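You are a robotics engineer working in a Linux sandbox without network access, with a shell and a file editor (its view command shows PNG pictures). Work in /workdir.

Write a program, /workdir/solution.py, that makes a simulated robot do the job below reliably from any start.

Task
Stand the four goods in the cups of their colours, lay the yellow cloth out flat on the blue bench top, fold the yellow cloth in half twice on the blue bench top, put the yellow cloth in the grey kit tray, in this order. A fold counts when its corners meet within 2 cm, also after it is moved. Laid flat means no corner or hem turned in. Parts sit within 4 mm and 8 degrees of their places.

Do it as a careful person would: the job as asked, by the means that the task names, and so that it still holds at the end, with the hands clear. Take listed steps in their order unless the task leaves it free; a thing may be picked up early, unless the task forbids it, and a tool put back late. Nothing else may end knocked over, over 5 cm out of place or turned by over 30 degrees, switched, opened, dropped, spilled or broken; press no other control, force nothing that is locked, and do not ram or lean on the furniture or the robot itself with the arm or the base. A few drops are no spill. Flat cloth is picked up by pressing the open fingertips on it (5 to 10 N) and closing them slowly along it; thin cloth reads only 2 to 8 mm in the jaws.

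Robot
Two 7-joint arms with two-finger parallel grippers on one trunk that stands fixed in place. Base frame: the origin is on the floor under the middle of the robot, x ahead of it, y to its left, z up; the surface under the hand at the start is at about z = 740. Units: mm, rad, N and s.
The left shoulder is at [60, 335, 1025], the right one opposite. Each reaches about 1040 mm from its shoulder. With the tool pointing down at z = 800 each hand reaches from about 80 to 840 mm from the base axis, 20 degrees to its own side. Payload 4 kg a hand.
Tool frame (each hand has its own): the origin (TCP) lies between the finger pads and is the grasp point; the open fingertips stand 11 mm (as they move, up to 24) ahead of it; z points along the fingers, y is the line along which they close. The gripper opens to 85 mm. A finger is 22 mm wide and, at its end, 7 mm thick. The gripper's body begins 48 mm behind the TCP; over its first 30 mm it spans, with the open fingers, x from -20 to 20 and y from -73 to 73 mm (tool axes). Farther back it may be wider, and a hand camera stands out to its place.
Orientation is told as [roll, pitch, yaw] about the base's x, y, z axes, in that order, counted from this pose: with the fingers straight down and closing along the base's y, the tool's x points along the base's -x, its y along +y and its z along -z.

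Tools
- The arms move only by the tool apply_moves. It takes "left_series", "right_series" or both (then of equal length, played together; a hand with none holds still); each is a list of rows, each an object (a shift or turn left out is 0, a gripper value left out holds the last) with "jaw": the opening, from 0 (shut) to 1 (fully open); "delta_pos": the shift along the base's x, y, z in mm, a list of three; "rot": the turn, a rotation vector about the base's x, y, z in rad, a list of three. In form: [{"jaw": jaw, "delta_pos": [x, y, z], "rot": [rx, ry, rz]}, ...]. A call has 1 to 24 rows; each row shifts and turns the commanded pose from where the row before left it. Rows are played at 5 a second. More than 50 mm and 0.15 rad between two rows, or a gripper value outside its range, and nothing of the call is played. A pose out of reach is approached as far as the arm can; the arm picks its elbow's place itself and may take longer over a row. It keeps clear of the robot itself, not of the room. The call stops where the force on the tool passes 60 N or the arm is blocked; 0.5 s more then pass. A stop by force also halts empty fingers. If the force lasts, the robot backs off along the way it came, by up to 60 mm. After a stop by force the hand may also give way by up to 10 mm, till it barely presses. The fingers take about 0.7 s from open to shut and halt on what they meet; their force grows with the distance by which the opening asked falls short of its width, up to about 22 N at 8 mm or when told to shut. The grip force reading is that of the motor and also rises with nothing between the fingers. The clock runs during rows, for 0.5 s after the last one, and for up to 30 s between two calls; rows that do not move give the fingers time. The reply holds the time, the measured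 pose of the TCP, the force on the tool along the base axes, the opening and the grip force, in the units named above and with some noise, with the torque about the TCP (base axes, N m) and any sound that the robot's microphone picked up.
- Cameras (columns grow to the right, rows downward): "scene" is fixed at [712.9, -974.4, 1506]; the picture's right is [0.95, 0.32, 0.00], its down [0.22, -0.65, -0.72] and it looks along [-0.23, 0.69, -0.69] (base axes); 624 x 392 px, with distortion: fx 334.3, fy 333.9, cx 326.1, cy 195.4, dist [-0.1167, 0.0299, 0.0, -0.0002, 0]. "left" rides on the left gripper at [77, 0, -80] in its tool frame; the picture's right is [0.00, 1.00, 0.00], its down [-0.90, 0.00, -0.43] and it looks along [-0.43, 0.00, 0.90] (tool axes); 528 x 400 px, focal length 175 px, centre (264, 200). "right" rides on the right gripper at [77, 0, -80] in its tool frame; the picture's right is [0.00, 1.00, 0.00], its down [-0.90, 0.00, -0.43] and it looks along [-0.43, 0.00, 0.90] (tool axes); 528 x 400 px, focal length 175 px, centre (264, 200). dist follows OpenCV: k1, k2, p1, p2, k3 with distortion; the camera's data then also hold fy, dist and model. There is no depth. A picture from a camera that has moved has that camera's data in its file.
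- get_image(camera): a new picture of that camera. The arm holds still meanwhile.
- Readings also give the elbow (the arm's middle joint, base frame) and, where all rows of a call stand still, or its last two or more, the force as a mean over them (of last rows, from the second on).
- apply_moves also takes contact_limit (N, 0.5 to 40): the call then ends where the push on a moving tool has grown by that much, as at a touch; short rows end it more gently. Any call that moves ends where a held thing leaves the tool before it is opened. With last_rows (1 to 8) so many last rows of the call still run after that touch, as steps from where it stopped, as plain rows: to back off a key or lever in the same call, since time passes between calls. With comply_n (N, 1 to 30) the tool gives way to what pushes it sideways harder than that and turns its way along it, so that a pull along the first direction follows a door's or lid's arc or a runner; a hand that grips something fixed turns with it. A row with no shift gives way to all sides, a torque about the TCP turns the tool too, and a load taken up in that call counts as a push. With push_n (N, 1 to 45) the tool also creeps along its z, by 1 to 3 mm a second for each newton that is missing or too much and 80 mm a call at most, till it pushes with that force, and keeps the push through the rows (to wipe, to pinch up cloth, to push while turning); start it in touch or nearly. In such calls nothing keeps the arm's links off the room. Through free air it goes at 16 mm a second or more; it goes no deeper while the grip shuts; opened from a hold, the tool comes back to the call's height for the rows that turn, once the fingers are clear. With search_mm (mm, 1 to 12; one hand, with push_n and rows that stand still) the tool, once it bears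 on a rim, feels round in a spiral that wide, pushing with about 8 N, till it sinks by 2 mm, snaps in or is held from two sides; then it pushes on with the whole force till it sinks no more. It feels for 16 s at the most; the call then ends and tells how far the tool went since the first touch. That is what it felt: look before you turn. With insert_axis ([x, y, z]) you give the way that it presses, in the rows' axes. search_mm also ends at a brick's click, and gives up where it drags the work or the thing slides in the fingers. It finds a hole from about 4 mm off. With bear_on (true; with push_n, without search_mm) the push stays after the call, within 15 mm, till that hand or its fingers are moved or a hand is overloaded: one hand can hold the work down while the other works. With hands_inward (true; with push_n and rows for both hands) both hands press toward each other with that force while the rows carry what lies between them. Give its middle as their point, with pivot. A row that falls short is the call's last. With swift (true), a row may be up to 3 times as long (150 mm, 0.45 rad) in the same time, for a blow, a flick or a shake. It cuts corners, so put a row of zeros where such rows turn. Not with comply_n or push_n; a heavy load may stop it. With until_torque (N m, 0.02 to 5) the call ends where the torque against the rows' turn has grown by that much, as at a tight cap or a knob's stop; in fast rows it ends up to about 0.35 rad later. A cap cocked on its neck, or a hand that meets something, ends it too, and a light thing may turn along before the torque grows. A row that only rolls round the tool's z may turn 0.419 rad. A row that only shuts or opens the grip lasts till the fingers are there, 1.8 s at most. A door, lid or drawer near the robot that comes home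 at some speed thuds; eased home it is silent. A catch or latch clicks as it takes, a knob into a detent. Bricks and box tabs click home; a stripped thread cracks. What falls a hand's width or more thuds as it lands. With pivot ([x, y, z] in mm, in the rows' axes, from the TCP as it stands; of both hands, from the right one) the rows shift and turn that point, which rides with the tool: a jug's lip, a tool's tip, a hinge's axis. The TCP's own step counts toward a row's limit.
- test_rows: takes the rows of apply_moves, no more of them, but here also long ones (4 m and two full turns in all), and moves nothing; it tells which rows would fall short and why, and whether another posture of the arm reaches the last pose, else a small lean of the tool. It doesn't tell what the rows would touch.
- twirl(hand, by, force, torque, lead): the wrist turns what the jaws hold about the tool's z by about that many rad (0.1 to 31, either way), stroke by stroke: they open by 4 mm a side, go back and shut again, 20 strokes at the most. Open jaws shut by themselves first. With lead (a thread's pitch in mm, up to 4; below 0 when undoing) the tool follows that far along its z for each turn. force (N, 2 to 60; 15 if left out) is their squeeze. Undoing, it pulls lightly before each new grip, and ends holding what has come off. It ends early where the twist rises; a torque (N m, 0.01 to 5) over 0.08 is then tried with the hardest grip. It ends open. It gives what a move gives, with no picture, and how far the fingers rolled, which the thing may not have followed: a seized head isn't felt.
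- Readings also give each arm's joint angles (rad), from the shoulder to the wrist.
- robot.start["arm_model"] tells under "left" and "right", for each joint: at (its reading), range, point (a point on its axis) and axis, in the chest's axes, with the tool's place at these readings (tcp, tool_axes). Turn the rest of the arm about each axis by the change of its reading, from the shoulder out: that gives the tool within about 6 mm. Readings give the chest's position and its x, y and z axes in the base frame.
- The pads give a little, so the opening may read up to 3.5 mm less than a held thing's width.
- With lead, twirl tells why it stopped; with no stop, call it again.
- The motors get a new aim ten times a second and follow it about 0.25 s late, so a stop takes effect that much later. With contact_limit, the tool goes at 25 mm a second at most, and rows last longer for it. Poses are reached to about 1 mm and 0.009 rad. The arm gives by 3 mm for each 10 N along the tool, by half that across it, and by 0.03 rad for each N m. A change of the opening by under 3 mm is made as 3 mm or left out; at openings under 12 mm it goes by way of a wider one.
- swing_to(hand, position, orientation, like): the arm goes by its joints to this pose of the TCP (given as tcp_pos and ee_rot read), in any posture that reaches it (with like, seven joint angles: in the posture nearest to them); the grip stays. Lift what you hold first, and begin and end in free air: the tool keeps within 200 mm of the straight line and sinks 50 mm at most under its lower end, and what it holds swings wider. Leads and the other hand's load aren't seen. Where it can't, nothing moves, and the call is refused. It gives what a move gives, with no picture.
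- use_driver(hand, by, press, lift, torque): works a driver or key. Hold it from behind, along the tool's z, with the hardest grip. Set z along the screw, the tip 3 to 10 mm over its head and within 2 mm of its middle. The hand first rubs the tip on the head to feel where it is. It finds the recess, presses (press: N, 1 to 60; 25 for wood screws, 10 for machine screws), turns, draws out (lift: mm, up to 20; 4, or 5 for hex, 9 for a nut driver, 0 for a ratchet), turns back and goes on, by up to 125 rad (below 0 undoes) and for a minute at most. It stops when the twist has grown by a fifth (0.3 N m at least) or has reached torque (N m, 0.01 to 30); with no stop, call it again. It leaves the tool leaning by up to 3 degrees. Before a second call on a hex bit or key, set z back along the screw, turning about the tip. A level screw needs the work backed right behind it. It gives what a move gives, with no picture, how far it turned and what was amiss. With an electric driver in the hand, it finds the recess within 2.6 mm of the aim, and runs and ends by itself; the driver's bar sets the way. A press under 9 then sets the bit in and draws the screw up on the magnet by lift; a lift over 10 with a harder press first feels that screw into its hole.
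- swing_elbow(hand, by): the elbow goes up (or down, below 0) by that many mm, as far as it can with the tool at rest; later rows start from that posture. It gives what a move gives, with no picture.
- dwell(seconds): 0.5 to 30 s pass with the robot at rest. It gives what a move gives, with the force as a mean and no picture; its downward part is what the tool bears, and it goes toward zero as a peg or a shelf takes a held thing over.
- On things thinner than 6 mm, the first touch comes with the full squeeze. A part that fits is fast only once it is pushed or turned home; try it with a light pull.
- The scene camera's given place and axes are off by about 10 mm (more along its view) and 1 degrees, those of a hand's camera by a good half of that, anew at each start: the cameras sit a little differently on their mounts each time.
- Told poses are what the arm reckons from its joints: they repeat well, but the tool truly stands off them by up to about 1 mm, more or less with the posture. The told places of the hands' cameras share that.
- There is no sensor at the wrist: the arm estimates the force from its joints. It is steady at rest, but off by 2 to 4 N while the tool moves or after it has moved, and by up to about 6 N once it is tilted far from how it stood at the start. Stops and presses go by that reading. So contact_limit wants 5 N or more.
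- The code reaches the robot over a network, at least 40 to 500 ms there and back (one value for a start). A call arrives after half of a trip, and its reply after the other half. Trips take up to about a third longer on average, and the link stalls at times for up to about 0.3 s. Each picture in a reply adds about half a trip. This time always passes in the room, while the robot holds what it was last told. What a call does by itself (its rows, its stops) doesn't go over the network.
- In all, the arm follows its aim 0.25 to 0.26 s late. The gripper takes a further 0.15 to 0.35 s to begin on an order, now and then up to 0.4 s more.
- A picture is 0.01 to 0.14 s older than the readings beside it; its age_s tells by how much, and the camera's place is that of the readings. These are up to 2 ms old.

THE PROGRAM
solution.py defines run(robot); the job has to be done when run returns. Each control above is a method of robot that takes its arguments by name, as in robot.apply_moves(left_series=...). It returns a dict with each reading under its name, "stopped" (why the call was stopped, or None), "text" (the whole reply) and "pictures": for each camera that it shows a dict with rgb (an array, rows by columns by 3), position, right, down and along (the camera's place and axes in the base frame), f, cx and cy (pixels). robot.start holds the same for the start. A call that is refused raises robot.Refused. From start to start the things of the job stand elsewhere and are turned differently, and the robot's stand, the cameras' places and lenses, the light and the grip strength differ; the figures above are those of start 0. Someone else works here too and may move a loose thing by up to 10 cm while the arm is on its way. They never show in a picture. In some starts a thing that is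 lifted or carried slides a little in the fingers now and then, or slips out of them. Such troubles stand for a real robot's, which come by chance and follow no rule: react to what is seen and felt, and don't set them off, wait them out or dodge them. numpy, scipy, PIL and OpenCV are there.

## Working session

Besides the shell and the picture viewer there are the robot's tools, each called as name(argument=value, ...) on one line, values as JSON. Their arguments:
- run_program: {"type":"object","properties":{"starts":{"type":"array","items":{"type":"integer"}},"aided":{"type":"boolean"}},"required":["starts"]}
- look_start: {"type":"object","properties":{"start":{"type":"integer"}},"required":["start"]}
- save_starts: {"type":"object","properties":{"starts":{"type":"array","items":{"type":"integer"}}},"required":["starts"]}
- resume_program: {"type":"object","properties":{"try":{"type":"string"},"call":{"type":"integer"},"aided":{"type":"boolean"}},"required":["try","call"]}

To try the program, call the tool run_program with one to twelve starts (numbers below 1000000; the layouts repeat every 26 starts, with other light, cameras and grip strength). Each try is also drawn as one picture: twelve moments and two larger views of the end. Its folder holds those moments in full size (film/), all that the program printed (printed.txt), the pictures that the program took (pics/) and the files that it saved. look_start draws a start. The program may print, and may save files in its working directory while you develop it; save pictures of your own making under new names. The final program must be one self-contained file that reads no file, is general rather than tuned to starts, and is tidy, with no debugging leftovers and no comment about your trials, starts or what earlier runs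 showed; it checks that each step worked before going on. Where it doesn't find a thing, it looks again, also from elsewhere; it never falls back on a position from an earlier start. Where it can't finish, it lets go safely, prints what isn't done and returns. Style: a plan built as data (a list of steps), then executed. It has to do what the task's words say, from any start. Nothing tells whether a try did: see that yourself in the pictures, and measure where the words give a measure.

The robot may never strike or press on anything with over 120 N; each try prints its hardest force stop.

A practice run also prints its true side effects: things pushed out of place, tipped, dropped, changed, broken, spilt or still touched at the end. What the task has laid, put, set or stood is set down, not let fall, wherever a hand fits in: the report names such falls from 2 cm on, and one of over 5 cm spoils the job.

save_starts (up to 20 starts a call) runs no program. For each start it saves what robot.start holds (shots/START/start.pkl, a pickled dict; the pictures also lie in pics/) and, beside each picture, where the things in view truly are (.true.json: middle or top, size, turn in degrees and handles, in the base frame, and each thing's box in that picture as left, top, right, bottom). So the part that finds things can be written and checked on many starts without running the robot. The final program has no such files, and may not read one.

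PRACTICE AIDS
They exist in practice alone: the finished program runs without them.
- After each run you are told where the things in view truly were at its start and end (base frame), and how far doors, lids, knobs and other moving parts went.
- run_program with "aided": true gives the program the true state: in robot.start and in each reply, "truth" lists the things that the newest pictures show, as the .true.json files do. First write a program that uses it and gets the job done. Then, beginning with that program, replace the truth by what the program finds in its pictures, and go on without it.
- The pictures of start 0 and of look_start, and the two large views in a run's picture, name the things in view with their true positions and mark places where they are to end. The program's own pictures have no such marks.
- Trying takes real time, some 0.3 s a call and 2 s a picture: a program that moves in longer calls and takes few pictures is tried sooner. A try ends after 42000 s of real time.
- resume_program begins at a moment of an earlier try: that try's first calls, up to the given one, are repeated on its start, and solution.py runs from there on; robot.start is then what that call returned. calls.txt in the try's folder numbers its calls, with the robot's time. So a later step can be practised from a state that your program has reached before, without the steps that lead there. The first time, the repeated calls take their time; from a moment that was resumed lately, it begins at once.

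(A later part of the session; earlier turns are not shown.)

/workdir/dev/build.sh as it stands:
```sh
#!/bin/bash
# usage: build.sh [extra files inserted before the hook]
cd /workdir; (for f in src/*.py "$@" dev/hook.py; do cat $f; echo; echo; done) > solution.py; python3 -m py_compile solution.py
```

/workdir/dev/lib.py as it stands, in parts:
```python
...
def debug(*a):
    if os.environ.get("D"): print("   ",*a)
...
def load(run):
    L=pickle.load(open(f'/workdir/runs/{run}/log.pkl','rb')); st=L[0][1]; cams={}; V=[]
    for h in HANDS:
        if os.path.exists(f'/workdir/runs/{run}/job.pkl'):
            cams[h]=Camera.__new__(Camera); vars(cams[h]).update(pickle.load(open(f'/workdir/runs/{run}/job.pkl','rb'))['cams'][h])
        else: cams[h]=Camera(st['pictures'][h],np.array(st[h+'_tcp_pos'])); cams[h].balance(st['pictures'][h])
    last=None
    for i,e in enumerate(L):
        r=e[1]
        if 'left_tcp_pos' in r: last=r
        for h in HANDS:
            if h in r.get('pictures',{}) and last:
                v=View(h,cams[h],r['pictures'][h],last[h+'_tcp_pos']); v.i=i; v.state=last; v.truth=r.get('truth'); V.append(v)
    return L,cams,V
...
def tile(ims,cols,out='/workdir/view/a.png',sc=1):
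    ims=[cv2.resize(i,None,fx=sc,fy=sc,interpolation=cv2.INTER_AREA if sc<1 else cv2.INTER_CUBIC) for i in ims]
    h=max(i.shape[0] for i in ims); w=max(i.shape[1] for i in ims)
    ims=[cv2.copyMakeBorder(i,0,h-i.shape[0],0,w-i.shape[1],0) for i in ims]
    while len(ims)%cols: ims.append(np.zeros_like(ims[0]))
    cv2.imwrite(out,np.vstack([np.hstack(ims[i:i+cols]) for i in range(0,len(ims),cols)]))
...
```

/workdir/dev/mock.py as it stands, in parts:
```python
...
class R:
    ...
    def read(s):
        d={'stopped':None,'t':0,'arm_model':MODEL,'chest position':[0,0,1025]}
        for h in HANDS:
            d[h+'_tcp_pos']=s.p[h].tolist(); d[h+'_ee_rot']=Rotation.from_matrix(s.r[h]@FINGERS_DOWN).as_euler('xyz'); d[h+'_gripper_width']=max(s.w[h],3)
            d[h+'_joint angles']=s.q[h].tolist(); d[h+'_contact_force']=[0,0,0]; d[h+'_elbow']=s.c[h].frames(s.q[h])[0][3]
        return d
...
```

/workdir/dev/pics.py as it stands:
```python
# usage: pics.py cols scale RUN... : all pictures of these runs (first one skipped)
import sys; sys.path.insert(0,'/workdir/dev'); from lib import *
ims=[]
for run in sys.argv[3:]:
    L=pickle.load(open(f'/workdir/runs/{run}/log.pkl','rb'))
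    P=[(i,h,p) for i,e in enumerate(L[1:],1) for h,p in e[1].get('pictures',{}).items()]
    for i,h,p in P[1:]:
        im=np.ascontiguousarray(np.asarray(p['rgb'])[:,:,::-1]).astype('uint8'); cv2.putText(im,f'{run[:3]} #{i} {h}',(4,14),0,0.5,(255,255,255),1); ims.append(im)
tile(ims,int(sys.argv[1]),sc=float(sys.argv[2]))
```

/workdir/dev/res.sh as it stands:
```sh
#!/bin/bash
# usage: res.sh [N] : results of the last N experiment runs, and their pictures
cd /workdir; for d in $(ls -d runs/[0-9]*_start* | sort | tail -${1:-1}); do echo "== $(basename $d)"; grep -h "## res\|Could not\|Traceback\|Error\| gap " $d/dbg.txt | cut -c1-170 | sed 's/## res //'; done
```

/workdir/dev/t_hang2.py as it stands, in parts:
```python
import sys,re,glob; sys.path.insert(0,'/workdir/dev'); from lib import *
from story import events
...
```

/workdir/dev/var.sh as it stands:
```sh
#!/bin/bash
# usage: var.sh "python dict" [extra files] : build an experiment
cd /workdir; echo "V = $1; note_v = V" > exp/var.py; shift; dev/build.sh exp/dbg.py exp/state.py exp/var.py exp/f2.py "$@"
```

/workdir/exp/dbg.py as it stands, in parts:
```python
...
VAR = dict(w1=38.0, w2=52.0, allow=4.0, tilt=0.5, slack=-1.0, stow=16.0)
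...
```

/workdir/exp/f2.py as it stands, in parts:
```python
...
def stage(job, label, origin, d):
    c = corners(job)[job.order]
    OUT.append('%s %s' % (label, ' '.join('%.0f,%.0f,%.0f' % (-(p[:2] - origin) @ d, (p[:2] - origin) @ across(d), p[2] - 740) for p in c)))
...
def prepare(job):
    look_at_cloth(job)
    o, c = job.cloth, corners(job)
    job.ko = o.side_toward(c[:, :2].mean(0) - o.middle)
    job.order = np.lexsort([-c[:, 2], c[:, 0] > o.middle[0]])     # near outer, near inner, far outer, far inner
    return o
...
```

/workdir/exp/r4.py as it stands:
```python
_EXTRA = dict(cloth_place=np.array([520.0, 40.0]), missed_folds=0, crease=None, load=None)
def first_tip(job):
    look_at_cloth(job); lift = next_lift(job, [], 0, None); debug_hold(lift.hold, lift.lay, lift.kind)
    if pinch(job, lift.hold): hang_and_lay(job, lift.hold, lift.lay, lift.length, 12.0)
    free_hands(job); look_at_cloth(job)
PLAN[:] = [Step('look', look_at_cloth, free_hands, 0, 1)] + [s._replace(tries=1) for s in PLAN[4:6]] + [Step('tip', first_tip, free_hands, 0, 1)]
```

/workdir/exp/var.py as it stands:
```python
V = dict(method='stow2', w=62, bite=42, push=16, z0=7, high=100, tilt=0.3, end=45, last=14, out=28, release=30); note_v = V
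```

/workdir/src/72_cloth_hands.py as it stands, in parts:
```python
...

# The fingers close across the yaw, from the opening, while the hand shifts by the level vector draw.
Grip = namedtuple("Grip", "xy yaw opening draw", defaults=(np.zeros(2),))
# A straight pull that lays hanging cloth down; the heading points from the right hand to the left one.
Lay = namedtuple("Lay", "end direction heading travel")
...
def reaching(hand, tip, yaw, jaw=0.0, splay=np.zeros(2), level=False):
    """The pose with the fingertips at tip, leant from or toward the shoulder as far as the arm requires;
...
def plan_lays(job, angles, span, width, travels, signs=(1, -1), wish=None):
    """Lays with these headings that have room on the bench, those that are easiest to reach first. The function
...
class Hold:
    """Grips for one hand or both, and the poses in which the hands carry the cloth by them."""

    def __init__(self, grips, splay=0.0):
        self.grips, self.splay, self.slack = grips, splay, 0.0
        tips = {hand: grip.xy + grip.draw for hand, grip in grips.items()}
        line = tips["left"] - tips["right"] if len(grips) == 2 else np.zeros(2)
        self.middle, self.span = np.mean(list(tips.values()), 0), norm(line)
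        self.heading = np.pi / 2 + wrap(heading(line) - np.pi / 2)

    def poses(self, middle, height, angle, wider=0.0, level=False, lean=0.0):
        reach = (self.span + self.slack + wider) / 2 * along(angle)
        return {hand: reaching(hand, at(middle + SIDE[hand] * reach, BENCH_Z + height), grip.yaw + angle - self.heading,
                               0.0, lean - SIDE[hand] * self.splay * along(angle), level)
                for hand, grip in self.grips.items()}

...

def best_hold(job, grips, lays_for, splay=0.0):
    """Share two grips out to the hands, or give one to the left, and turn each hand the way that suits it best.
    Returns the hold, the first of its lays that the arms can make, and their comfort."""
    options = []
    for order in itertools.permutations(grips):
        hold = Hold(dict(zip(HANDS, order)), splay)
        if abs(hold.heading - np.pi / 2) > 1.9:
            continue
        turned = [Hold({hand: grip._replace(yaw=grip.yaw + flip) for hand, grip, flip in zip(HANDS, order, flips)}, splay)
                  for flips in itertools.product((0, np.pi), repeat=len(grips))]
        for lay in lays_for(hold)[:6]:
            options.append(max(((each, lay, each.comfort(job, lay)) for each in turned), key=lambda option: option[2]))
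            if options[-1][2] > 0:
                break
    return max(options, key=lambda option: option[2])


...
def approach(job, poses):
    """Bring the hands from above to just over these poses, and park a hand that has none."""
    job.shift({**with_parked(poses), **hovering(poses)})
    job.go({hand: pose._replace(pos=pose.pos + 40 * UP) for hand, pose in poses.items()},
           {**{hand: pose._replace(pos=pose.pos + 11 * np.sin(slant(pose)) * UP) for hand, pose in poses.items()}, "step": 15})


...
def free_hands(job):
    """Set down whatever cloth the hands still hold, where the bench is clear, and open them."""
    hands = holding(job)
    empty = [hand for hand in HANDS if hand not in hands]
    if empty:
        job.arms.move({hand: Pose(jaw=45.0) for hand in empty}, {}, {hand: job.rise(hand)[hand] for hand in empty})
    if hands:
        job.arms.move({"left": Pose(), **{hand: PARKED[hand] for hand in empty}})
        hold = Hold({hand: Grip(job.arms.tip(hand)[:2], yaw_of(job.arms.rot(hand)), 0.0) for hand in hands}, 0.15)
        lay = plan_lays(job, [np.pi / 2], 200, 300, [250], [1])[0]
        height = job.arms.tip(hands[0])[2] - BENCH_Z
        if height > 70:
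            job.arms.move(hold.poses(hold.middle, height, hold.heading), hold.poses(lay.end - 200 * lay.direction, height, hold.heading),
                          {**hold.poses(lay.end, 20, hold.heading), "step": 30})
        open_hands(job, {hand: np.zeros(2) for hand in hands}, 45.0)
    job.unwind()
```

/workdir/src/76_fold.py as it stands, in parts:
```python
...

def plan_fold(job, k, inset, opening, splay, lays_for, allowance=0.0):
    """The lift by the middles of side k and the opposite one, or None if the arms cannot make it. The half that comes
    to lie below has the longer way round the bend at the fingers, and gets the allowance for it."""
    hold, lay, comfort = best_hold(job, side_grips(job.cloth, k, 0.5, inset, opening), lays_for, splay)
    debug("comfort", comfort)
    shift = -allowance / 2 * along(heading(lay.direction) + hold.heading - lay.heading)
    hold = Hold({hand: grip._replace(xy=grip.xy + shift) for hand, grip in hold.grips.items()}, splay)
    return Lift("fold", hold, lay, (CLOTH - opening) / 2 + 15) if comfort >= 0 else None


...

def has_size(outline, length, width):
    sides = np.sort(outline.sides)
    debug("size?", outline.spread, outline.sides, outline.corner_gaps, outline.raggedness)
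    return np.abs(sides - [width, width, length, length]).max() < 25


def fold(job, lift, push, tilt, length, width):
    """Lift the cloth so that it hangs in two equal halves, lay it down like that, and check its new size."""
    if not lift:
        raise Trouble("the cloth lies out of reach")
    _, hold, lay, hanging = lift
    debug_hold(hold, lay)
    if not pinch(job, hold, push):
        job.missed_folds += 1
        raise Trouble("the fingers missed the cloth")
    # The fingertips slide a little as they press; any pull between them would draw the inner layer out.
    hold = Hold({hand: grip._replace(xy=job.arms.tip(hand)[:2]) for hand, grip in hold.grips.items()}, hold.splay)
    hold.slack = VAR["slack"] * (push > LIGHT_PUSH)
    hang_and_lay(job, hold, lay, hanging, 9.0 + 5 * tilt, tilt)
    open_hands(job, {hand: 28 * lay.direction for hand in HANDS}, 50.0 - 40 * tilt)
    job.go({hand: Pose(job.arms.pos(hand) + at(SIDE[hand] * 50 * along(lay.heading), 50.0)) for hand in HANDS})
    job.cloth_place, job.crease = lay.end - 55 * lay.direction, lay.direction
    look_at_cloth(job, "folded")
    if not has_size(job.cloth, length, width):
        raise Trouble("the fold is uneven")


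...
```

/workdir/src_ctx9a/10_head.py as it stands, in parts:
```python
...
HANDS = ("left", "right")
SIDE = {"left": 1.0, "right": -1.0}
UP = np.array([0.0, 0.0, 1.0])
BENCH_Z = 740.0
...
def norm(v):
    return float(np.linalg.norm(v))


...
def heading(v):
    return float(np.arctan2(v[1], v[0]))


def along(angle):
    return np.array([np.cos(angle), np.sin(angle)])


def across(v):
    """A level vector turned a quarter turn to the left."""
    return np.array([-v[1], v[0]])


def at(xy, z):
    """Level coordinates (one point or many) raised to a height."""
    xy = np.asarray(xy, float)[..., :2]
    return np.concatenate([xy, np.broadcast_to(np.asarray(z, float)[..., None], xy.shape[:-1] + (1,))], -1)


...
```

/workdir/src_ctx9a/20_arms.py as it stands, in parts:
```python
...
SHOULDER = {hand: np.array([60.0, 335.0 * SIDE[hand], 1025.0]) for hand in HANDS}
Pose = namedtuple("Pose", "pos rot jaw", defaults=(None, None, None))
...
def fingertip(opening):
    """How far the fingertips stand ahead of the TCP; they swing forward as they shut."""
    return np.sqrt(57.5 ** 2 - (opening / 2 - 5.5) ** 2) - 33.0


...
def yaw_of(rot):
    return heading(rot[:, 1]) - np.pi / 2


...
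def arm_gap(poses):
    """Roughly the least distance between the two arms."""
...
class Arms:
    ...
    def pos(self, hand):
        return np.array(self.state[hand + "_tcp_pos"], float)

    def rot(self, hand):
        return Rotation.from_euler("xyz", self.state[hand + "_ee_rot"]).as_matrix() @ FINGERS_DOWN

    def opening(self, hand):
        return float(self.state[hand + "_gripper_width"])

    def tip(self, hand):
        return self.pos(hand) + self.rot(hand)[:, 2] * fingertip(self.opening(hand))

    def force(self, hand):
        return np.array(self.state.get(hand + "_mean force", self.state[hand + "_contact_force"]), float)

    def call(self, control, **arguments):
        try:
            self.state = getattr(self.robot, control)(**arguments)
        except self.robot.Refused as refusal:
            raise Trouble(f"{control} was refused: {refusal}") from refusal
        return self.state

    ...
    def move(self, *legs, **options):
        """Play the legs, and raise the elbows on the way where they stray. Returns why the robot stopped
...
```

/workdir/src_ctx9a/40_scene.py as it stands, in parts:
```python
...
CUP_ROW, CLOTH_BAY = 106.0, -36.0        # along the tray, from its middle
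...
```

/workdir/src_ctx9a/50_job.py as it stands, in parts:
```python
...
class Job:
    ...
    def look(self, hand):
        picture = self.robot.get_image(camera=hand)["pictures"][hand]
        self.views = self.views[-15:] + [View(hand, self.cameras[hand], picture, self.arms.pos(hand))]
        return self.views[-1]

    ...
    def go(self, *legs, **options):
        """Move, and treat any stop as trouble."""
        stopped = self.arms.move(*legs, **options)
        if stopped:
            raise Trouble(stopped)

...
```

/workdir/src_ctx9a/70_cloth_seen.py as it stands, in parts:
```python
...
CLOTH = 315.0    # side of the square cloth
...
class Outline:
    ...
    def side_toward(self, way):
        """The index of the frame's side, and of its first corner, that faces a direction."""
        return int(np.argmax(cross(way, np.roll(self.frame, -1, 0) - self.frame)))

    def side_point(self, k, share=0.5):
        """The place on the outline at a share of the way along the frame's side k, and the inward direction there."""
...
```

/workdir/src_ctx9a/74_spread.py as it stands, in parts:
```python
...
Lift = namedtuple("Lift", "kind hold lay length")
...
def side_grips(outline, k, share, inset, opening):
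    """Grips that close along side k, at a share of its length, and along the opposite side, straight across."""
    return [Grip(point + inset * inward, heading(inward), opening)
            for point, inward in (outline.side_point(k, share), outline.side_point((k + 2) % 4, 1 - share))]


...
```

View /workdir/view/a.png

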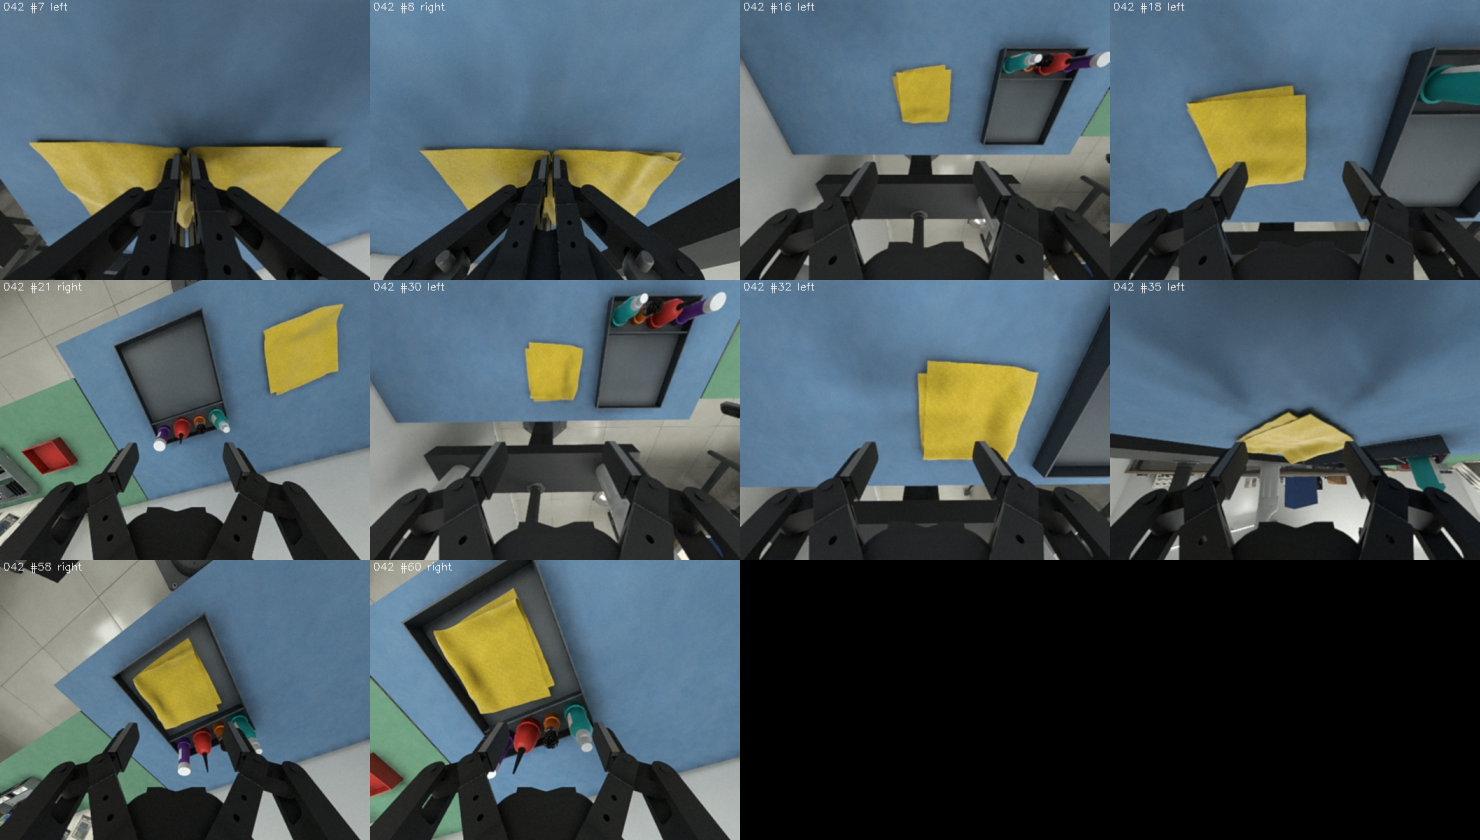

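```bash
cd /workdir && sed -n '/## hold 2/,/## folded/p' runs/042_start72/dbg.txt | cut -c1-170; grep "size?" runs/042_start72/dbg.txt; python3 - <<'E'
import pickle
L=pickle.load(open('runs/042_start72/log.pkl','rb'))
for i,e in enumerate(L[:17]):
    t=[t for t in e[1].get('truth') or [] if 'own_corners' in t]
    if t and i>3: print(i,[[round(x) for x in c] for c in t[0]['own_corners']])
E
```

```text
## hold 2 {'left': [494.5, 95.8, -1.21, 52.0], 'right': [540.6, -25.0, 1.93, 52.0]} span 129.26 lay [486.42 -30.  ] [-1.  0.] 250 fold slack 0.00
3 t351.0 mv16  l[493, 129, 910] w52.4 F[0, -1, 0] e220 r[541, -58, 909] w52.4 F[0, 0, 0] e-164 
4 t353.0 mv6  l[493, 99, 768] w52.4 F[1, 0, 1] e176 r[542, -28, 767] w52.4 F[0, 0, 1] e-125 
5 t354.2 mv2 {'push_n': 20.0} l[494, 97, 763] w53.2 F[-2, 2, 14] e174 r[543, -28, 764] w53.2 F[-2, -2, 11] e-123 
6 t359.7 mv7 {'push_n': 20.0} l[498, 94, 767] w7.2 F[-2, 0, 21] e174 r[543, -24, 767] w4.4 F[-4, -1, 21] e-123 
    pinched [7.2, 4.4] [743, 743]
7 get_image {'camera': 'left'}
8 get_image {'camera': 'right'}
## pic pinch 8
9 t362.7 mv8  l[609, 70, 903] w5.2 F[-1, -2, 1] e185 r[625, -60, 901] w4.0 F[-1, 1, 1] e-159 
10 t364.1 swing_elbow {'hand': 'right', 'by': 200.0} r[625, -60, 902] w4.0 F[-1, 0, 1] e-181  right hand out of reach, approached as far as the arm can: row 1
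11 t366.4 mv8  l[730, 36, 912] w5.2 F[-1, 0, 1] e185 r[732, -96, 911] w3.6 F[0, 1, -1] e-209 
12 t370.4 mv14  l[475, 35, 773] w3.6 F[1, -2, 1] e170 r[475, -93, 772] w3.6 F[2, -1, 2] e-192 
13 t373.3 mv7  l[439, 36, 842] w29.6 F[0, 0, -1] e190 r[439, -92, 842] w29.6 F[-1, -1, 0] e-200 
14 t375.2 mv2  l[439, 84, 893] w29.6 F[2, -1, 2] e248 r[438, -142, 892] w29.6 F[-1, -1, 0] e-238 
15 t379.8 mv18  l[506, -28, 1080] w85.2 F[-1, -1, 0] e151 r[461, -450, 951] w85.2 F[1, -2, 2] e-330 
16 get_image {'camera': 'left'}
## folded call 16 [[619, -82, 742], [621, -88, 744], [610, -105, 747], [607, -85, 741]] [7, 20, 21, 12, 25, 15] open 0.27 top 768.00
    size? 0.27 [155.57 172.64 177.61 156.39] [ 6.57  8.14 15.68 12.35] 12.11
    size? 0.27 [161.23 166.23 182.72 155.42] [ 6.54  2.18 16.03  4.01] 11.89
4 [[394, -88, 741], [689, 19, 741], [693, 16, 744], [397, -89, 748]]
5 [[394, -88, 741], [689, 19, 741], [693, 16, 744], [397, -89, 748]]
6 [[417, -79, 741], [672, 13, 741], [674, 9, 744], [421, -79, 749]]
7 [[417, -79, 741], [672, 13, 741], [674, 9, 744], [421, -79, 749]]
8 [[417, -79, 741], [672, 13, 741], [674, 9, 744], [421, -79, 749]]
9 [[604, -51, 741], [638, -52, 741], [642, -69, 744], [597, -52, 744]]
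10 [[604, -51, 741], [638, -52, 741], [642, -69, 745], [599, -52, 743]]
11 [[728, -85, 742], [735, -90, 743], [737, -106, 753], [717, -85, 751]]
12 [[630, -86, 742], [632, -92, 743], [620, -109, 746], [617, -88, 741]]
13 [[619, -82, 742], [621, -88, 744], [610, -105, 747], [607, -85, 741]]
14 [[619, -82, 742], [621, -88, 744], [610, -105, 747], [607, -85, 741]]
15 [[619, -82, 742], [621, -88, 744], [610, -105, 747], [607, -85, 741]]
16 [[619, -82, 742], [621, -88, 744], [610, -105, 747], [607, -85, 741]]
```

```bash
cd /workdir && cat > exp/d1.py <<'E'
def diag(job):
    o = prepare(job); arms = job.arms
    spec = {}
    for k, g in ((job.ko, V['open']), ((job.ko + 2) % 4, V['shut'])):
        point, inward = o.side_point(k)
        hand = 'left' if inward[1] < 0 else 'right'
        far = across(inward) * np.sign(across(inward)[0])
        spec[hand] = dict(g, grip=Grip(point + g['inset'] * inward, heading(inward), g['w']))
    hold = Hold({h: spec[h]['grip'] for h in HANDS})
    opened = {h: reaching(h, at(g['grip'].xy, BENCH_Z + 5), g['grip'].yaw, g['w'], -SIDE[h] * g['splay'] * along(hold.heading), True) for h, g in spec.items()}
    debug('gap', arm_gap(opened))
    d0 = -far; stage(job, 'flat', hold.middle, d0)
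    approach(job, opened)
    push = V['push']
    job.go({**{h: Pose() for h in HANDS}, 'rows': 2}, push_n=push)
    for gap in V.get('gaps', []):
        job.go(*({h: Pose(jaw=j) for h in HANDS} for j in np.r_[np.linspace(arms.opening('right'), gap, 3)[1:], gap]), push_n=push); job.look('right')
    arms.move(*({h: Pose(jaw=s * arms.opening(h)) for h in HANDS} for s in (0.75, 0.5, 0.25, 0, 0, 0)), push_n=push)
    def st(label): stage(job, '%s %s F%.0f' % (label, [arms.opening(h) for h in HANDS], (arms.force('right') - arms.force('left'))[1] / 2), hold.middle, d0)
    st('pinched'); job.look('right')
    base = {h: arms.pos(h) - UP * (arms.tip(h)[2] - BENCH_Z) for h in HANDS}
    for z in V.get('zs', (15, 40, 80, 120, 175)):
        job.go({h: Pose(base[h] + z * UP) for h in HANDS}); st('z%d' % z)
        if z in (15, 175): job.look('right')
    arms.call('dwell', seconds=3.0); st('dwell')
    job.go({h: Pose(base[h] + [120, 0, 175]) for h in HANDS}, {h: Pose(base[h] + [0, 0, 175]) for h in HANDS}); st('moved')
E
dev/var.sh "dict(method='diag', push=20, gaps=[26], open=dict(inset=25, w=52, splay=0.0), shut=dict(inset=15, w=52, splay=0.33))" exp/d1.py
```

```text
(no output)
```

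resume_program(try="027_start72", call=159, aided=true)

```text
start 72: the program ran to its end; ended at 381 s after 20 calls; force stops 0; side effects: ck cloth is still touched; picture: runs/043_start72/film.png
truly, at the start (base frame, mm): teal spray bottle middle [552.0, -98.0, 794.0], turned 58.0 degrees; orange keyboard brush middle [649.0, -198.0, 779.0], turned 40.0 degrees; red air blower middle [716.0, -110.0, 796.0], turned -22.0 degrees; purple swab tube middle [446.0, -132.0, 786.0], turned 47.0 degrees; yellow cloth middle [496.0, 139.0, 764.0], its own corners [[451.0, 137.0, 741.0], [500.0, 55.0, 741.0], [439.0, 90.0, 762.0], [564.0, 252.0, 742.0]], 21% lying open; blue bench top top [605.0, -55.0, 740.0], turned -90.0 degrees; grey kit tray top [479.0, -345.0, 744.0], turned -90.0 degrees; grey kit tray middle [515.0, -345.0, 755.0], turned -90.0 degrees
truly, at the end (base frame, mm): teal spray bottle middle [622.0, -265.0, 798.0], turned 38.0 degrees; orange keyboard brush middle [622.0, -317.0, 783.0], turned 28.0 degrees; red air blower middle [622.0, -370.0, 800.0], turned 117.0 degrees; purple swab tube middle [622.0, -426.0, 790.0], turned 10.0 degrees; yellow cloth middle [526.0, 33.0, 856.0], its own corners [[552.0, -32.0, 784.0], [567.0, -31.0, 785.0], [572.0, -35.0, 785.0], [542.0, -40.0, 789.0]], 7% lying open; blue bench top top [605.0, -55.0, 740.0], turned -90.0 degrees; grey kit tray top [479.0, -345.0, 744.0], turned -90.0 degrees; grey kit tray middle [515.0, -345.0, 755.0], turned -90.0 degrees
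```

```bash
cd /workdir && dev/res.sh 1; cat > dev/crop.py <<'E'
# usage: crop.py cols scale x0 y0 x1 y1 RUN... : crops of all pictures of these runs (first one skipped)
import sys; sys.path.insert(0,'/workdir/dev'); from lib import *
ims=[]; x0,y0,x1,y1=map(int,sys.argv[3:7])
for run in sys.argv[7:]:
    L=pickle.load(open(f'/workdir/runs/{run}/log.pkl','rb'))
    P=[(i,h,p) for i,e in enumerate(L[1:],1) for h,p in e[1].get('pictures',{}).items()]
    for i,h,p in P[1:]:
        im=np.ascontiguousarray(np.asarray(p['rgb'])[y0:y1,x0:x1,::-1]).astype('uint8'); im=cv2.resize(im,None,fx=float(sys.argv[2]),fy=float(sys.argv[2]),interpolation=cv2.INTER_CUBIC); cv2.putText(im,f'{run[:3]} #{i} {h}',(4,14),0,0.5,(255,255,255),1); ims.append(im)
tile(ims,int(sys.argv[1]),sc=1.0)
E
python3 dev/crop.py 4 2.5 194 80 334 340 043_start72
```

```text
== 043_start72
    gap 25.48
flat -155,78,8 -157,76,1 159,86,4 156,81,1
pinched [3.6, 7.5] F-0 -129,78,9 -131,76,1 135,90,4 135,86,1
z15 [3.6, 4.0] F1 -129,78,9 -132,76,1 131,88,4 131,83,1
z40 [3.2, 4.0] F2 -113,85,9 -116,83,1 121,90,4 120,86,1
z80 [3.2, 4.0] F1 -70,85,9 -73,84,1 90,90,4 89,87,1
z120 [3.2, 4.0] F0 -32,85,7 -29,85,1 31,93,1 28,89,1
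z175 [3.2, 4.0] F-0 -28,84,52 -8,81,46 14,92,45 10,86,45
dwell [3.2, 4.0] F-0 -16,84,51 -4,81,45 12,92,44 8,86,45
moved [3.2, 4.0] F-1 -19,83,49 -6,81,44 0,89,43 -3,84,43
```

View /workdir/view/a.png

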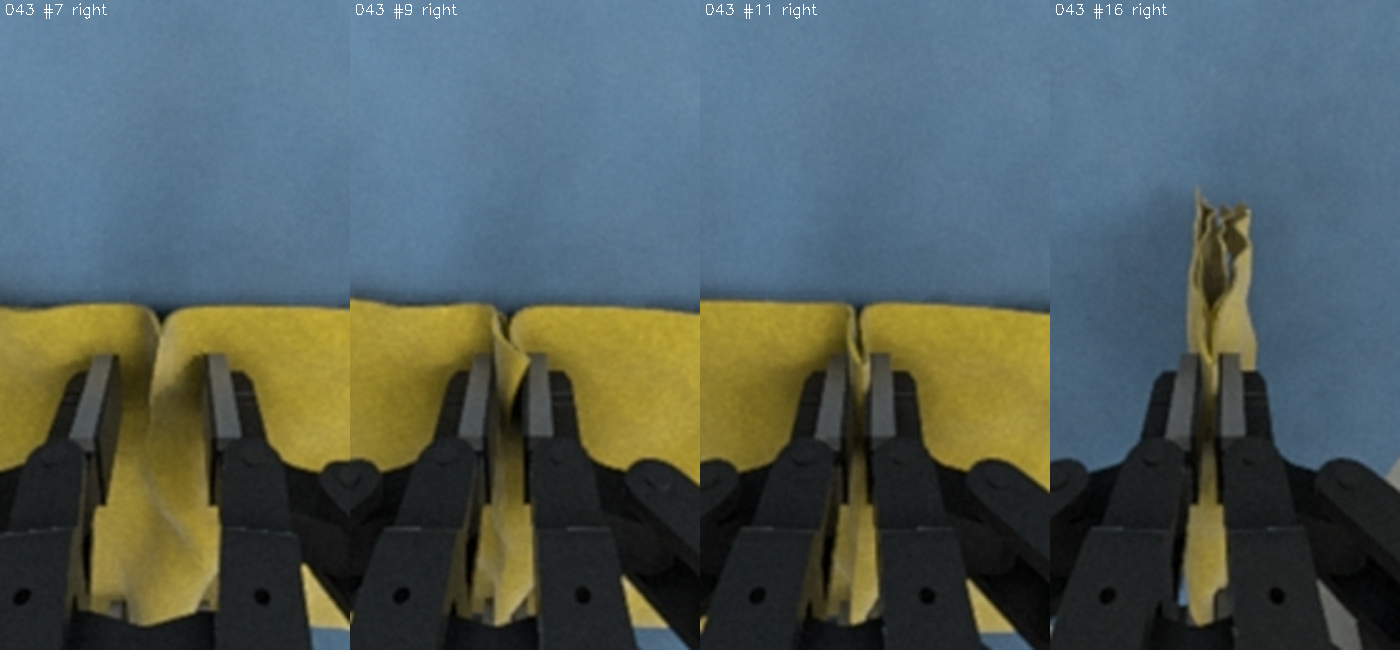

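```bash
cd /workdir && python3 - <<'E'
p='src/72_cloth_hands.py'; s=open(p).read()
s=s.replace("""# The fingers close across the yaw, from the opening, while the hand shifts by the level vector draw.
Grip = namedtuple("Grip", "xy yaw opening draw", defaults=(np.zeros(2),))""","""# The fingers close across the yaw, from the opening, while the hand shifts by the level vector draw.
# The hand leans away from the other one by the splay.
Grip = namedtuple("Grip", "xy yaw opening draw splay", defaults=(np.zeros(2), 0.0))""")
s=s.replace("""    def __init__(self, grips, splay=0.0):
        self.grips, self.splay, self.slack = grips, splay, 0.0""","""    def __init__(self, grips):
        self.grips, self.slack = grips, 0.0""")
s=s.replace("SIDE[hand] * self.splay *","SIDE[hand] * grip.splay *")
s=s.replace("def best_hold(job, grips, lays_for, splay=0.0):","def best_hold(job, grips, lays_for):")
s=s.replace("Hold(dict(zip(HANDS, order)), splay)","Hold(dict(zip(HANDS, order)))")
s=s.replace("in zip(HANDS, order, flips)}, splay)","in zip(HANDS, order, flips)})")
s=s.replace("yaw_of(job.arms.rot(hand)), 0.0) for hand in hands}, 0.15)","yaw_of(job.arms.rot(hand)), 0.0, splay=0.15) for hand in hands})")
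open(p,'w').write(s)
p='src/76_fold.py'; s=open(p).read()
a=s.index("def plan_fold"); b=s.index("def has_size")
s=s[:a]+'''def plan_fold(job, grips, lays_for, allowance=0.0):
    """The lift by grips at both ends of the new crease, or None if the arms cannot make it. The half that comes
    to lie below has the longer way round the bend at the fingers, and gets the allowance for it."""
    hold, lay, comfort = best_hold(job, grips, lays_for)
    debug("comfort", comfort)
    shift = -allowance / 2 * along(heading(lay.direction) + hold.heading - lay.heading)
    hold = Hold({hand: grip._replace(xy=grip.xy + shift) for hand, grip in hold.grips.items()})
    return Lift("fold", hold, lay, (CLOTH - grips[0].opening) / 2 + 15) if comfort >= 0 else None


def plan_first_fold(job):
    """Turned in the air by most of a quarter turn, the cloth lies right for both hands at the next fold."""
    def handy(ends, direction):
        return sum(np.maximum(np.linalg.norm(ends - 55 * direction - SHOULDER[hand][:2], axis=1) - 690, 0)
                   for hand in HANDS)

    sides = np.roll(job.cloth.frame, -1, 0) - job.cloth.frame
    grips = side_grips(job.cloth, int(abs(sides[0, 1]) > abs(sides[1, 1])), 0.5, 12.0, min(VAR["w1"] + 20 * job.missed_folds, 78.0))
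    return plan_fold(job, grips, lambda hold: plan_lays(job, [0.35], hold.span, CLOTH, [270, 240], wish=handy))


def plan_second_fold(job):
    """At the open side the fingertips stand level and well inside the edges, so that they hold both layers;
    the hand at the first crease leans out of the way. The new crease comes to lie toward the robot."""
    def by_the_tray(ends, _):
        return 0.4 * np.linalg.norm(ends - job.tray.point(CLOTH_BAY, 0) - [10, 310], axis=1)

    grips = []
    for way, inset, splay in ((-job.crease, 25.0, 0.0), (job.crease, 17.0, 0.33)):
        point, inward = job.cloth.side_point(job.cloth.side_toward(way))
        grips.append(Grip(point + inset * inward, heading(inward), VAR["w2"], splay=splay))
    return plan_fold(job, grips, lambda hold: plan_lays(job, [np.pi / 2], hold.span, CLOTH / 2, [250, 220], [1], by_the_tray), VAR["allow"])


'''+s[b:]
s=s.replace("for hand, grip in hold.grips.items()}, hold.splay)","for hand, grip in hold.grips.items()})")
open(p,'w').write(s)
E
sed -i "s/crease=None/crease=np.array([-0.34, 0.94])/" exp/r4.py; grep -n "splay" src/*.py | grep -v "^src/7[26]"; dev/build.sh exp/dbg.py exp/state.py exp/pic.py exp/r4.py
```

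```text
(no output)
```

resume_program(try="027_start72", call=159, aided=true)

```text
start 72: the program ran to its end; ended at 480 s after 70 calls; force stops 0; side effects: none; picture: runs/044_start72/film.png
truly, at the start (base frame, mm): teal spray bottle middle [552.0, -98.0, 794.0], turned 58.0 degrees; orange keyboard brush middle [649.0, -198.0, 779.0], turned 40.0 degrees; red air blower middle [716.0, -110.0, 796.0], turned -22.0 degrees; purple swab tube middle [446.0, -132.0, 786.0], turned 47.0 degrees; yellow cloth middle [496.0, 139.0, 764.0], its own corners [[451.0, 137.0, 741.0], [500.0, 55.0, 741.0], [439.0, 90.0, 762.0], [564.0, 252.0, 742.0]], 21% lying open; blue bench top top [605.0, -55.0, 740.0], turned -90.0 degrees; grey kit tray top [479.0, -345.0, 744.0], turned -90.0 degrees; grey kit tray middle [515.0, -345.0, 755.0], turned -90.0 degrees
truly, at the end (base frame, mm): teal spray bottle middle [622.0, -283.0, 798.0], turned 38.0 degrees; orange keyboard brush middle [623.0, -334.0, 783.0], turned 29.0 degrees; red air blower middle [623.0, -386.0, 800.0], turned 117.0 degrees; purple swab tube middle [623.0, -444.0, 790.0], turned 10.0 degrees; yellow cloth middle [478.0, -368.0, 749.0], its own corners [[547.0, -292.0, 752.0], [550.0, -291.0, 755.0], [564.0, -305.0, 754.0], [549.0, -293.0, 751.0]], 25% lying open; blue bench top top [605.0, -55.0, 740.0], turned -90.0 degrees; grey kit tray top [480.0, -364.0, 744.0], turned -90.0 degrees; grey kit tray middle [516.0, -364.0, 755.0], turned -90.0 degrees; red scrap tray middle [585.0, -820.0, 754.0], turned -90.0 degrees
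```

```bash
cd /workdir && grep "^##\|pinched\|Trace\|Error\|wall\|size?\|comfort" runs/044_start72/dbg.txt | cut -c1-200; python3 dev/pics.py 4 0.7 044_start72
```

```text
## state of 027_start72 [0]
## seen call 2 [[394, -88, 741], [689, 19, 741], [693, 16, 744], [397, -89, 748]] [314, 6, 314, 8, 317, 311] open 0.51 top 753.00
## Done: look.
    comfort 10.44
## hold 2 {'left': [495.2, 93.8, -1.2, 52.0], 'right': [537.2, -15.7, 1.94, 52.0]} span 117.32 lay [486.42 -30.  ] [-1.  0.] 250 fold slack 0.00
    pinched [7.2, 10.0] [744, 742]
## pic pinch 8
## folded call 22 [[627, -95, 743], [629, -99, 745], [617, -114, 748], [613, -102, 743]] [5, 19, 14, 16, 22, 16] open 0.26 top 764.00
    size? 0.26 [156.3  172.15 171.74 148.88] [ 1.54  4.02 15.52  8.7 ] 11.26
## pic top 24
## Done: fold the cloth in half again.
## turned call 40 [[547, -14, 744], [551, -12, 745], [565, -25, 748], [553, -28, 743]] [5, 19, 13, 15, 21, 16] open 0.26 top 764.00
## pic top 42
## pic low 45
## hold 46 {'right': [479.7, -160.3, -0.01, 62.0]} span 0.00 lay [ 479.72 -344.86] [ 0. -1.] 0 stow slack 0.00
    pinched [8.5] [743]
## stowed call 66 [[547, -292, 752], [550, -291, 755], [564, -305, 754], [549, -293, 751]] [4, 20, 19, 2, 21, 5] open 0.25 top 771.00
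## pic tray 68
## Could not put the cloth in the tray: the cloth is not all in the tray.
## Not done: put the cloth in the tray; tip.
wall 370 cpu 2
```

```bash
cd /workdir; sed -n '/## hold 2/,/## folded/p' runs/044_start72/dbg.txt | cut -c1-170; cat > dev/tr.py <<'E'
# usage: tr.py RUN from to : true corners, tray and hands per call
import pickle,sys
L=pickle.load(open(f'/workdir/runs/{sys.argv[1]}/log.pkl','rb')); last=None
for i,e in list(enumerate(L))[int(sys.argv[2]):int(sys.argv[3])]:
    T=e[1].get('truth') or []
    c=[[[round(x) for x in c] for c in t['own_corners']] for t in T if 'own_corners' in t]
    y=[t['centre'][:2] for t in T if 'kit tray' in t['name'] and 'centre' in t][-1:]
    if (c,y)!=last: print(i,c and c[0],y)
    last=(c,y)
E
python3 dev/tr.py 044_start72 4 22; python3 dev/tr.py 044_start72 46 70; sed -n '/## hold 46/,/## stowed/p' runs/044_start72/dbg.txt | cut -c1-120 | tail -16
```

```text
## hold 2 {'left': [495.2, 93.8, -1.2, 52.0], 'right': [537.2, -15.7, 1.94, 52.0]} span 117.32 lay [486.42 -30.  ] [-1.  0.] 250 fold slack 0.00
3 t351.0 mv16  l[494, 130, 910] w52.4 F[0, -1, 0] e255 r[537, -46, 911] w52.4 F[0, 0, 0] e-133 
4 t353.1 mv6  l[492, 100, 768] w52.4 F[-1, 0, 0] e238 r[538, -16, 766] w52.4 F[0, 0, 0] e-88 
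5 t355.3 mv2 {'push_n': 20.0} l[495, 97, 765] w43.6 F[-2, 1, 14] e239 r[539, -15, 764] w43.9 F[-3, -2, 16] e-87 
6 t364.2 mv7 {'push_n': 20.0} l[496, 94, 768] w7.2 F[-1, 1, 21] e239 r[538, -14, 767] w10.0 F[-6, -3, 20] e-87 
    pinched [7.2, 10.0] [744, 742]
7 get_image {'camera': 'left'}
8 get_image {'camera': 'right'}
## pic pinch 8
9 t366.6 mv5  l[536, 88, 864] w6.8 F[1, -1, 1] e224 r[564, -28, 865] w9.6 F[0, -1, 0] e-113 
10 t367.9 swing_elbow {'hand': 'right', 'by': 200.0} r[565, -28, 866] w9.6 F[-1, -1, 0] e-126  right hand out of reach, approached as far as the arm can: row 1
11 t369.8 mv6  l[698, 44, 912] w6.8 F[1, -1, 0] e210 r[704, -77, 914] w9.6 F[-1, 0, -1] e-165 
12 t371.6 swing_elbow {'hand': 'right', 'by': 200.0} r[704, -76, 914] w9.6 F[1, -1, 0] e-194  right hand out of reach, approached as far as the arm can: row 1
13 t373.3 mv5  l[732, 33, 912] w6.8 F[0, 1, 1] e211 r[732, -86, 914] w9.6 F[-1, -2, 0] e-200 
14 t376.2 mv9  l[546, 33, 825] w6.4 F[2, 0, 1] e310 r[548, -83, 828] w9.6 F[1, -1, 3] e-144 
15 t378.0 swing_elbow {'hand': 'left', 'by': 200.0} l[546, 34, 824] w6.4 F[1, 0, 1] e272  left hand out of reach, approached as far as the arm can: row 1
16 t379.9 mv5  l[475, 32, 771] w6.4 F[2, -1, 2] e213 r[474, -84, 773] w9.6 F[1, -3, 2] e-75 
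17 t382.2 mv7  l[439, 32, 842] w30.0 F[0, 0, 0] e227 r[439, -83, 843] w29.6 F[1, -1, 0] e-105 
18 t383.1 mv1  l[439, 57, 867] w30.0 F[1, -1, 0] e255 r[439, -109, 867] w29.6 F[1, 0, 1] e-136 
19 t384.9 swing_elbow {'hand': 'right', 'by': 200.0} r[439, -108, 868] w29.6 F[2, -1, 2] e-144  right hand out of reach, approached as far as the arm can: row 1
20 t385.9 mv1  l[439, 82, 892] w30.0 F[0, -1, 1] e283 r[439, -134, 893] w29.6 F[0, 1, 4] e-184 
21 t390.4 mv18  l[506, -30, 1080] w85.2 F[-1, -1, 0] e161 r[459, -450, 950] w85.2 F[1, 0, -1] e-427 
22 get_image {'camera': 'left'}
## folded call 22 [[627, -95, 743], [629, -99, 745], [617, -114, 748], [613, -102, 743]] [5, 19, 14, 16, 22, 16] open 0.26 top 764.00
4 [[394, -88, 741], [689, 19, 741], [693, 16, 745], [397, -89, 748]] [[515.0, -345.0]]
5 [[399, -87, 741], [687, 16, 741], [690, 13, 744], [403, -88, 749]] [[515.0, -345.0]]
6 [[415, -81, 741], [678, 21, 741], [674, 9, 746], [419, -81, 749]] [[515.0, -345.0]]
9 [[499, -56, 741], [648, -14, 741], [645, -28, 743], [502, -57, 747]] [[515.0, -345.0]]
11 [[719, -85, 744], [732, -89, 747], [734, -103, 759], [707, -88, 751]] [[515.0, -345.0]]
12 [[707, -85, 743], [725, -89, 747], [727, -103, 759], [695, -88, 751]] [[515.0, -345.0]]
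13 [[721, -95, 744], [737, -100, 746], [740, -115, 758], [710, -97, 753]] [[515.0, -345.0]]
14 [[674, -97, 741], [679, -101, 741], [669, -115, 745], [656, -103, 741]] [[515.0, -345.0]]
16 [[631, -96, 743], [633, -99, 744], [621, -113, 747], [617, -102, 743]] [[515.0, -345.0]]
17 [[627, -95, 743], [629, -99, 745], [617, -114, 748], [613, -102, 743]] [[515.0, -345.0]]
46 [[547, -14, 744], [551, -12, 745], [565, -25, 748], [553, -28, 743]] [[515.0, -345.0]]
51 [[547, -14, 743], [551, -12, 745], [565, -25, 748], [553, -28, 743]] [[515.0, -345.0]]
53 [[550, -146, 741], [553, -145, 742], [564, -158, 746], [555, -159, 741]] [[515.0, -345.0]]
54 [[550, -146, 741], [553, -145, 742], [565, -158, 746], [555, -159, 741]] [[515.0, -345.0]]
55 [[549, -181, 741], [553, -180, 742], [564, -193, 746], [554, -194, 742]] [[515.0, -345.0]]
56 [[549, -181, 741], [553, -179, 742], [564, -193, 746], [555, -194, 741]] [[515.0, -345.0]]
57 [[546, -266, 753], [550, -266, 755], [563, -280, 755], [548, -267, 751]] [[515.0, -345.0]]
58 [[547, -292, 752], [550, -291, 755], [564, -305, 754], [549, -293, 751]] [[516.0, -364.0]]
    pinched [8.5] [743]
53 t452.7 mv7  r[476, -212, 854] w5.2 F[0, 0, 0] e-382 
54 t454.0 swing_elbow {'hand': 'right', 'by': 200.0} r[476, -212, 854] w5.2 F[0, -1, 0] e-358  right hand out of reach, 
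55 t455.3 mv2  r[476, -251, 853] w5.2 F[1, 0, -1] e-415 
56 t456.3 swing_elbow {'hand': 'right', 'by': 200.0} r[476, -250, 853] w5.2 F[1, 0, -1] e-413  right hand out of reach, 
57 t459.2 mv11  r[477, -392, 770] w5.2 F[-2, 3, 7] e-619 
58 t461.3 mv7  r[476, -422, 836] w30.4 F[0, 0, -1] e-634 
59 t462.3 mv1  r[477, -422, 871] w30.4 F[0, 2, -1] e-637 
60 t463.8 swing_elbow {'hand': 'right', 'by': 200.0} r[477, -421, 870] w30.4 F[1, 2, 0] e-592  right hand out of reach, 
61 t465.5 mv2  r[473, -404, 910] w85.2 F[1, 0, 0] e-570 
62 t466.9 swing_elbow {'hand': 'right', 'by': 200.0} r[473, -403, 910] w85.2 F[-2, 0, 1] e-530  right hand out of reach,
63 t468.1 mv2  r[465, -368, 920] w85.2 F[-1, 0, 0] e-470 
64 t469.7 swing_elbow {'hand': 'right', 'by': 200.0} r[465, -368, 919] w85.2 F[-1, 0, -1] e-417  right hand out of reach
65 t471.3 mv4  r[458, -332, 930] w85.2 F[-1, -2, 2] e-371 
66 get_image {'camera': 'right'}
## stowed call 66 [[547, -292, 752], [550, -291, 755], [564, -305, 754], [549, -293, 751]] [4, 20, 19, 2, 21, 5] open 0.
```

View /workdir/view/a.png

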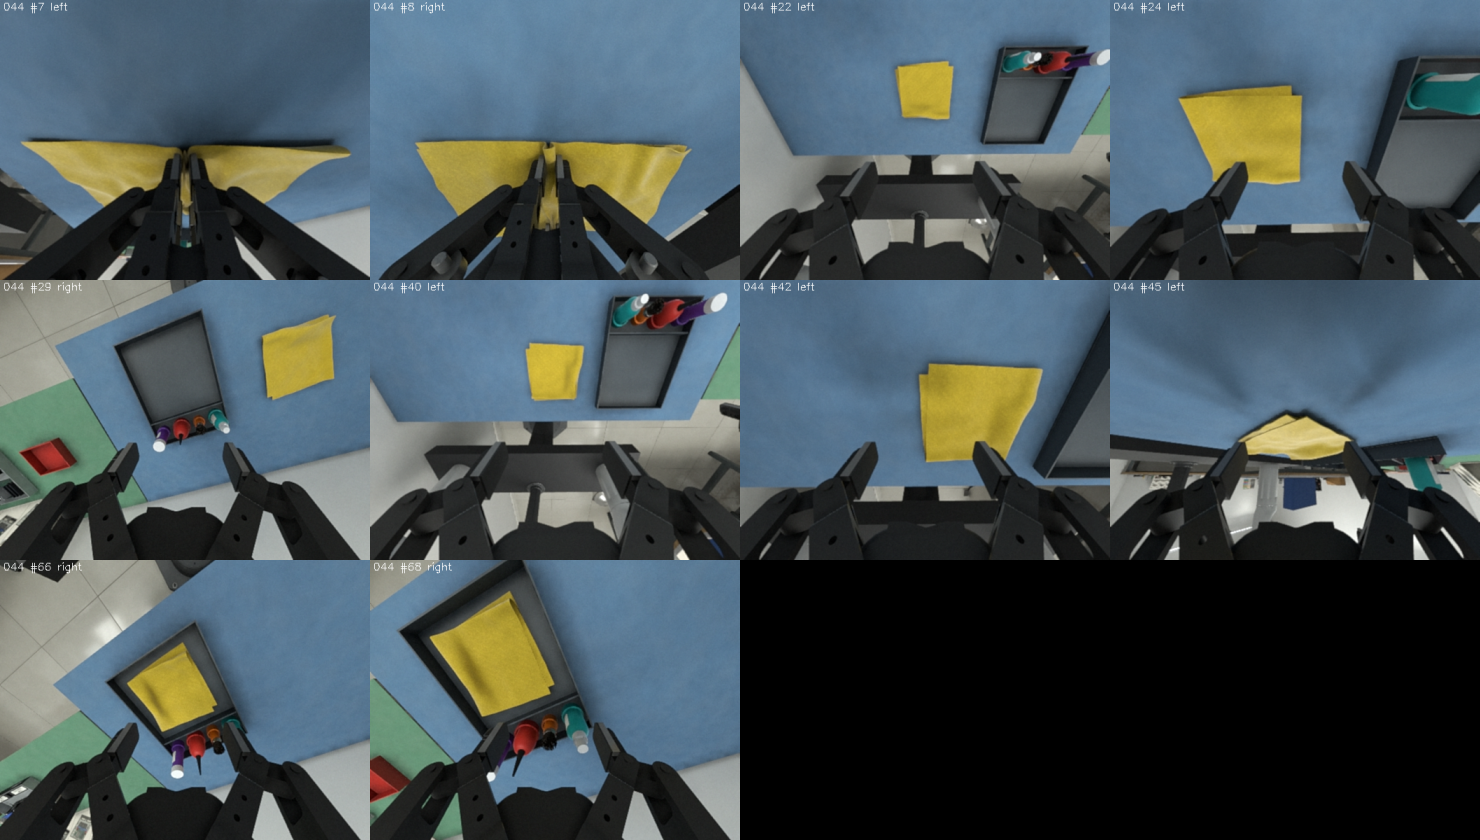

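```bash
cd /workdir && python3 - <<'E'
s=open('exp/d1.py').read()
s=s.replace("""    def st(label): stage(""","""    def st(label): stage(""")
a=s.index("    push = V['push']"); b=s.index("    base = {")
s=s[:a]+"""    push = V['push']
    def st(label): stage(job, '%s %s F%.0f' % (label, [arms.opening(h) for h in HANDS], (arms.force('right') - arms.force('left'))[1] / 2), hold.middle, d0)
    def close(push, end=0.0, lead=0):
        job.go({**{h: Pose() for h in HANDS}, 'rows': 2}, push_n=push)
        w = {h: arms.opening(h) for h in HANDS}; n = int(np.ceil((max(w.values()) - end) / 13))
        s = lambda k: float(np.clip(1 - k / n, 0, 1))
        arms.move(*({h: Pose(jaw=end + s(k - lead * (spec[h]['splay'] < 0.1)) * (w[h] - end)) for h in HANDS} for k in range(1, n + 3 + lead)), push_n=push)
    close(push, V.get('first_end', 0.0), V.get('lead', 0)); st('pinched'); job.look('right')
    if V.get('rebite'):
        w2 = V['rebite']
        tips = {h: arms.tip(h) for h in HANDS}
        def pose(h, z, w): return Pose(at(tips[h], BENCH_Z + z) - arms.rot(h)[:, 2] * fingertip(w), None, w)
        job.go({h: pose(h, 7, 14.0) for h in HANDS}, {h: pose(h, 9, 24.0) for h in HANDS}, {h: pose(h, 10, 40.0) for h in HANDS}, {h: pose(h, 10, w2) for h in HANDS}, {'rows': 2})
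        st('opened'); job.look('right')
        close(V.get('push2', push)); st('again'); job.look('right')
"""+s[b:]
s=s[:s.index("    for z in V.get('zs'")]+"""    job.go({h: Pose(base[h] + 60 * UP) for h in HANDS}, {h: Pose(base[h] + [120, 0, 175]) for h in HANDS}, {'rows': 3}); hold.middle = hold.middle + [120, 0]; st('hung'); job.look('right')
"""
open('exp/d1.py','w').write(s)
E
cat > dev/vd.sh <<'E'
#!/bin/bash
# usage: vd.sh push w "more" : pinch + hang diagnosis
cd /workdir; dev/var.sh "dict(method='diag', push=$1, open=dict(inset=25, w=$2, splay=0.0), shut=dict(inset=17, w=$2, splay=0.33), $3)" exp/d1.py
E
chmod +x dev/vd.sh; sed -i 's/Hold({h: spec\[h\]\[.grip.\] for h in HANDS})/&/' exp/d1.py; dev/vd.sh 20 38 "rebite=70"
```

```text
(no output)
```

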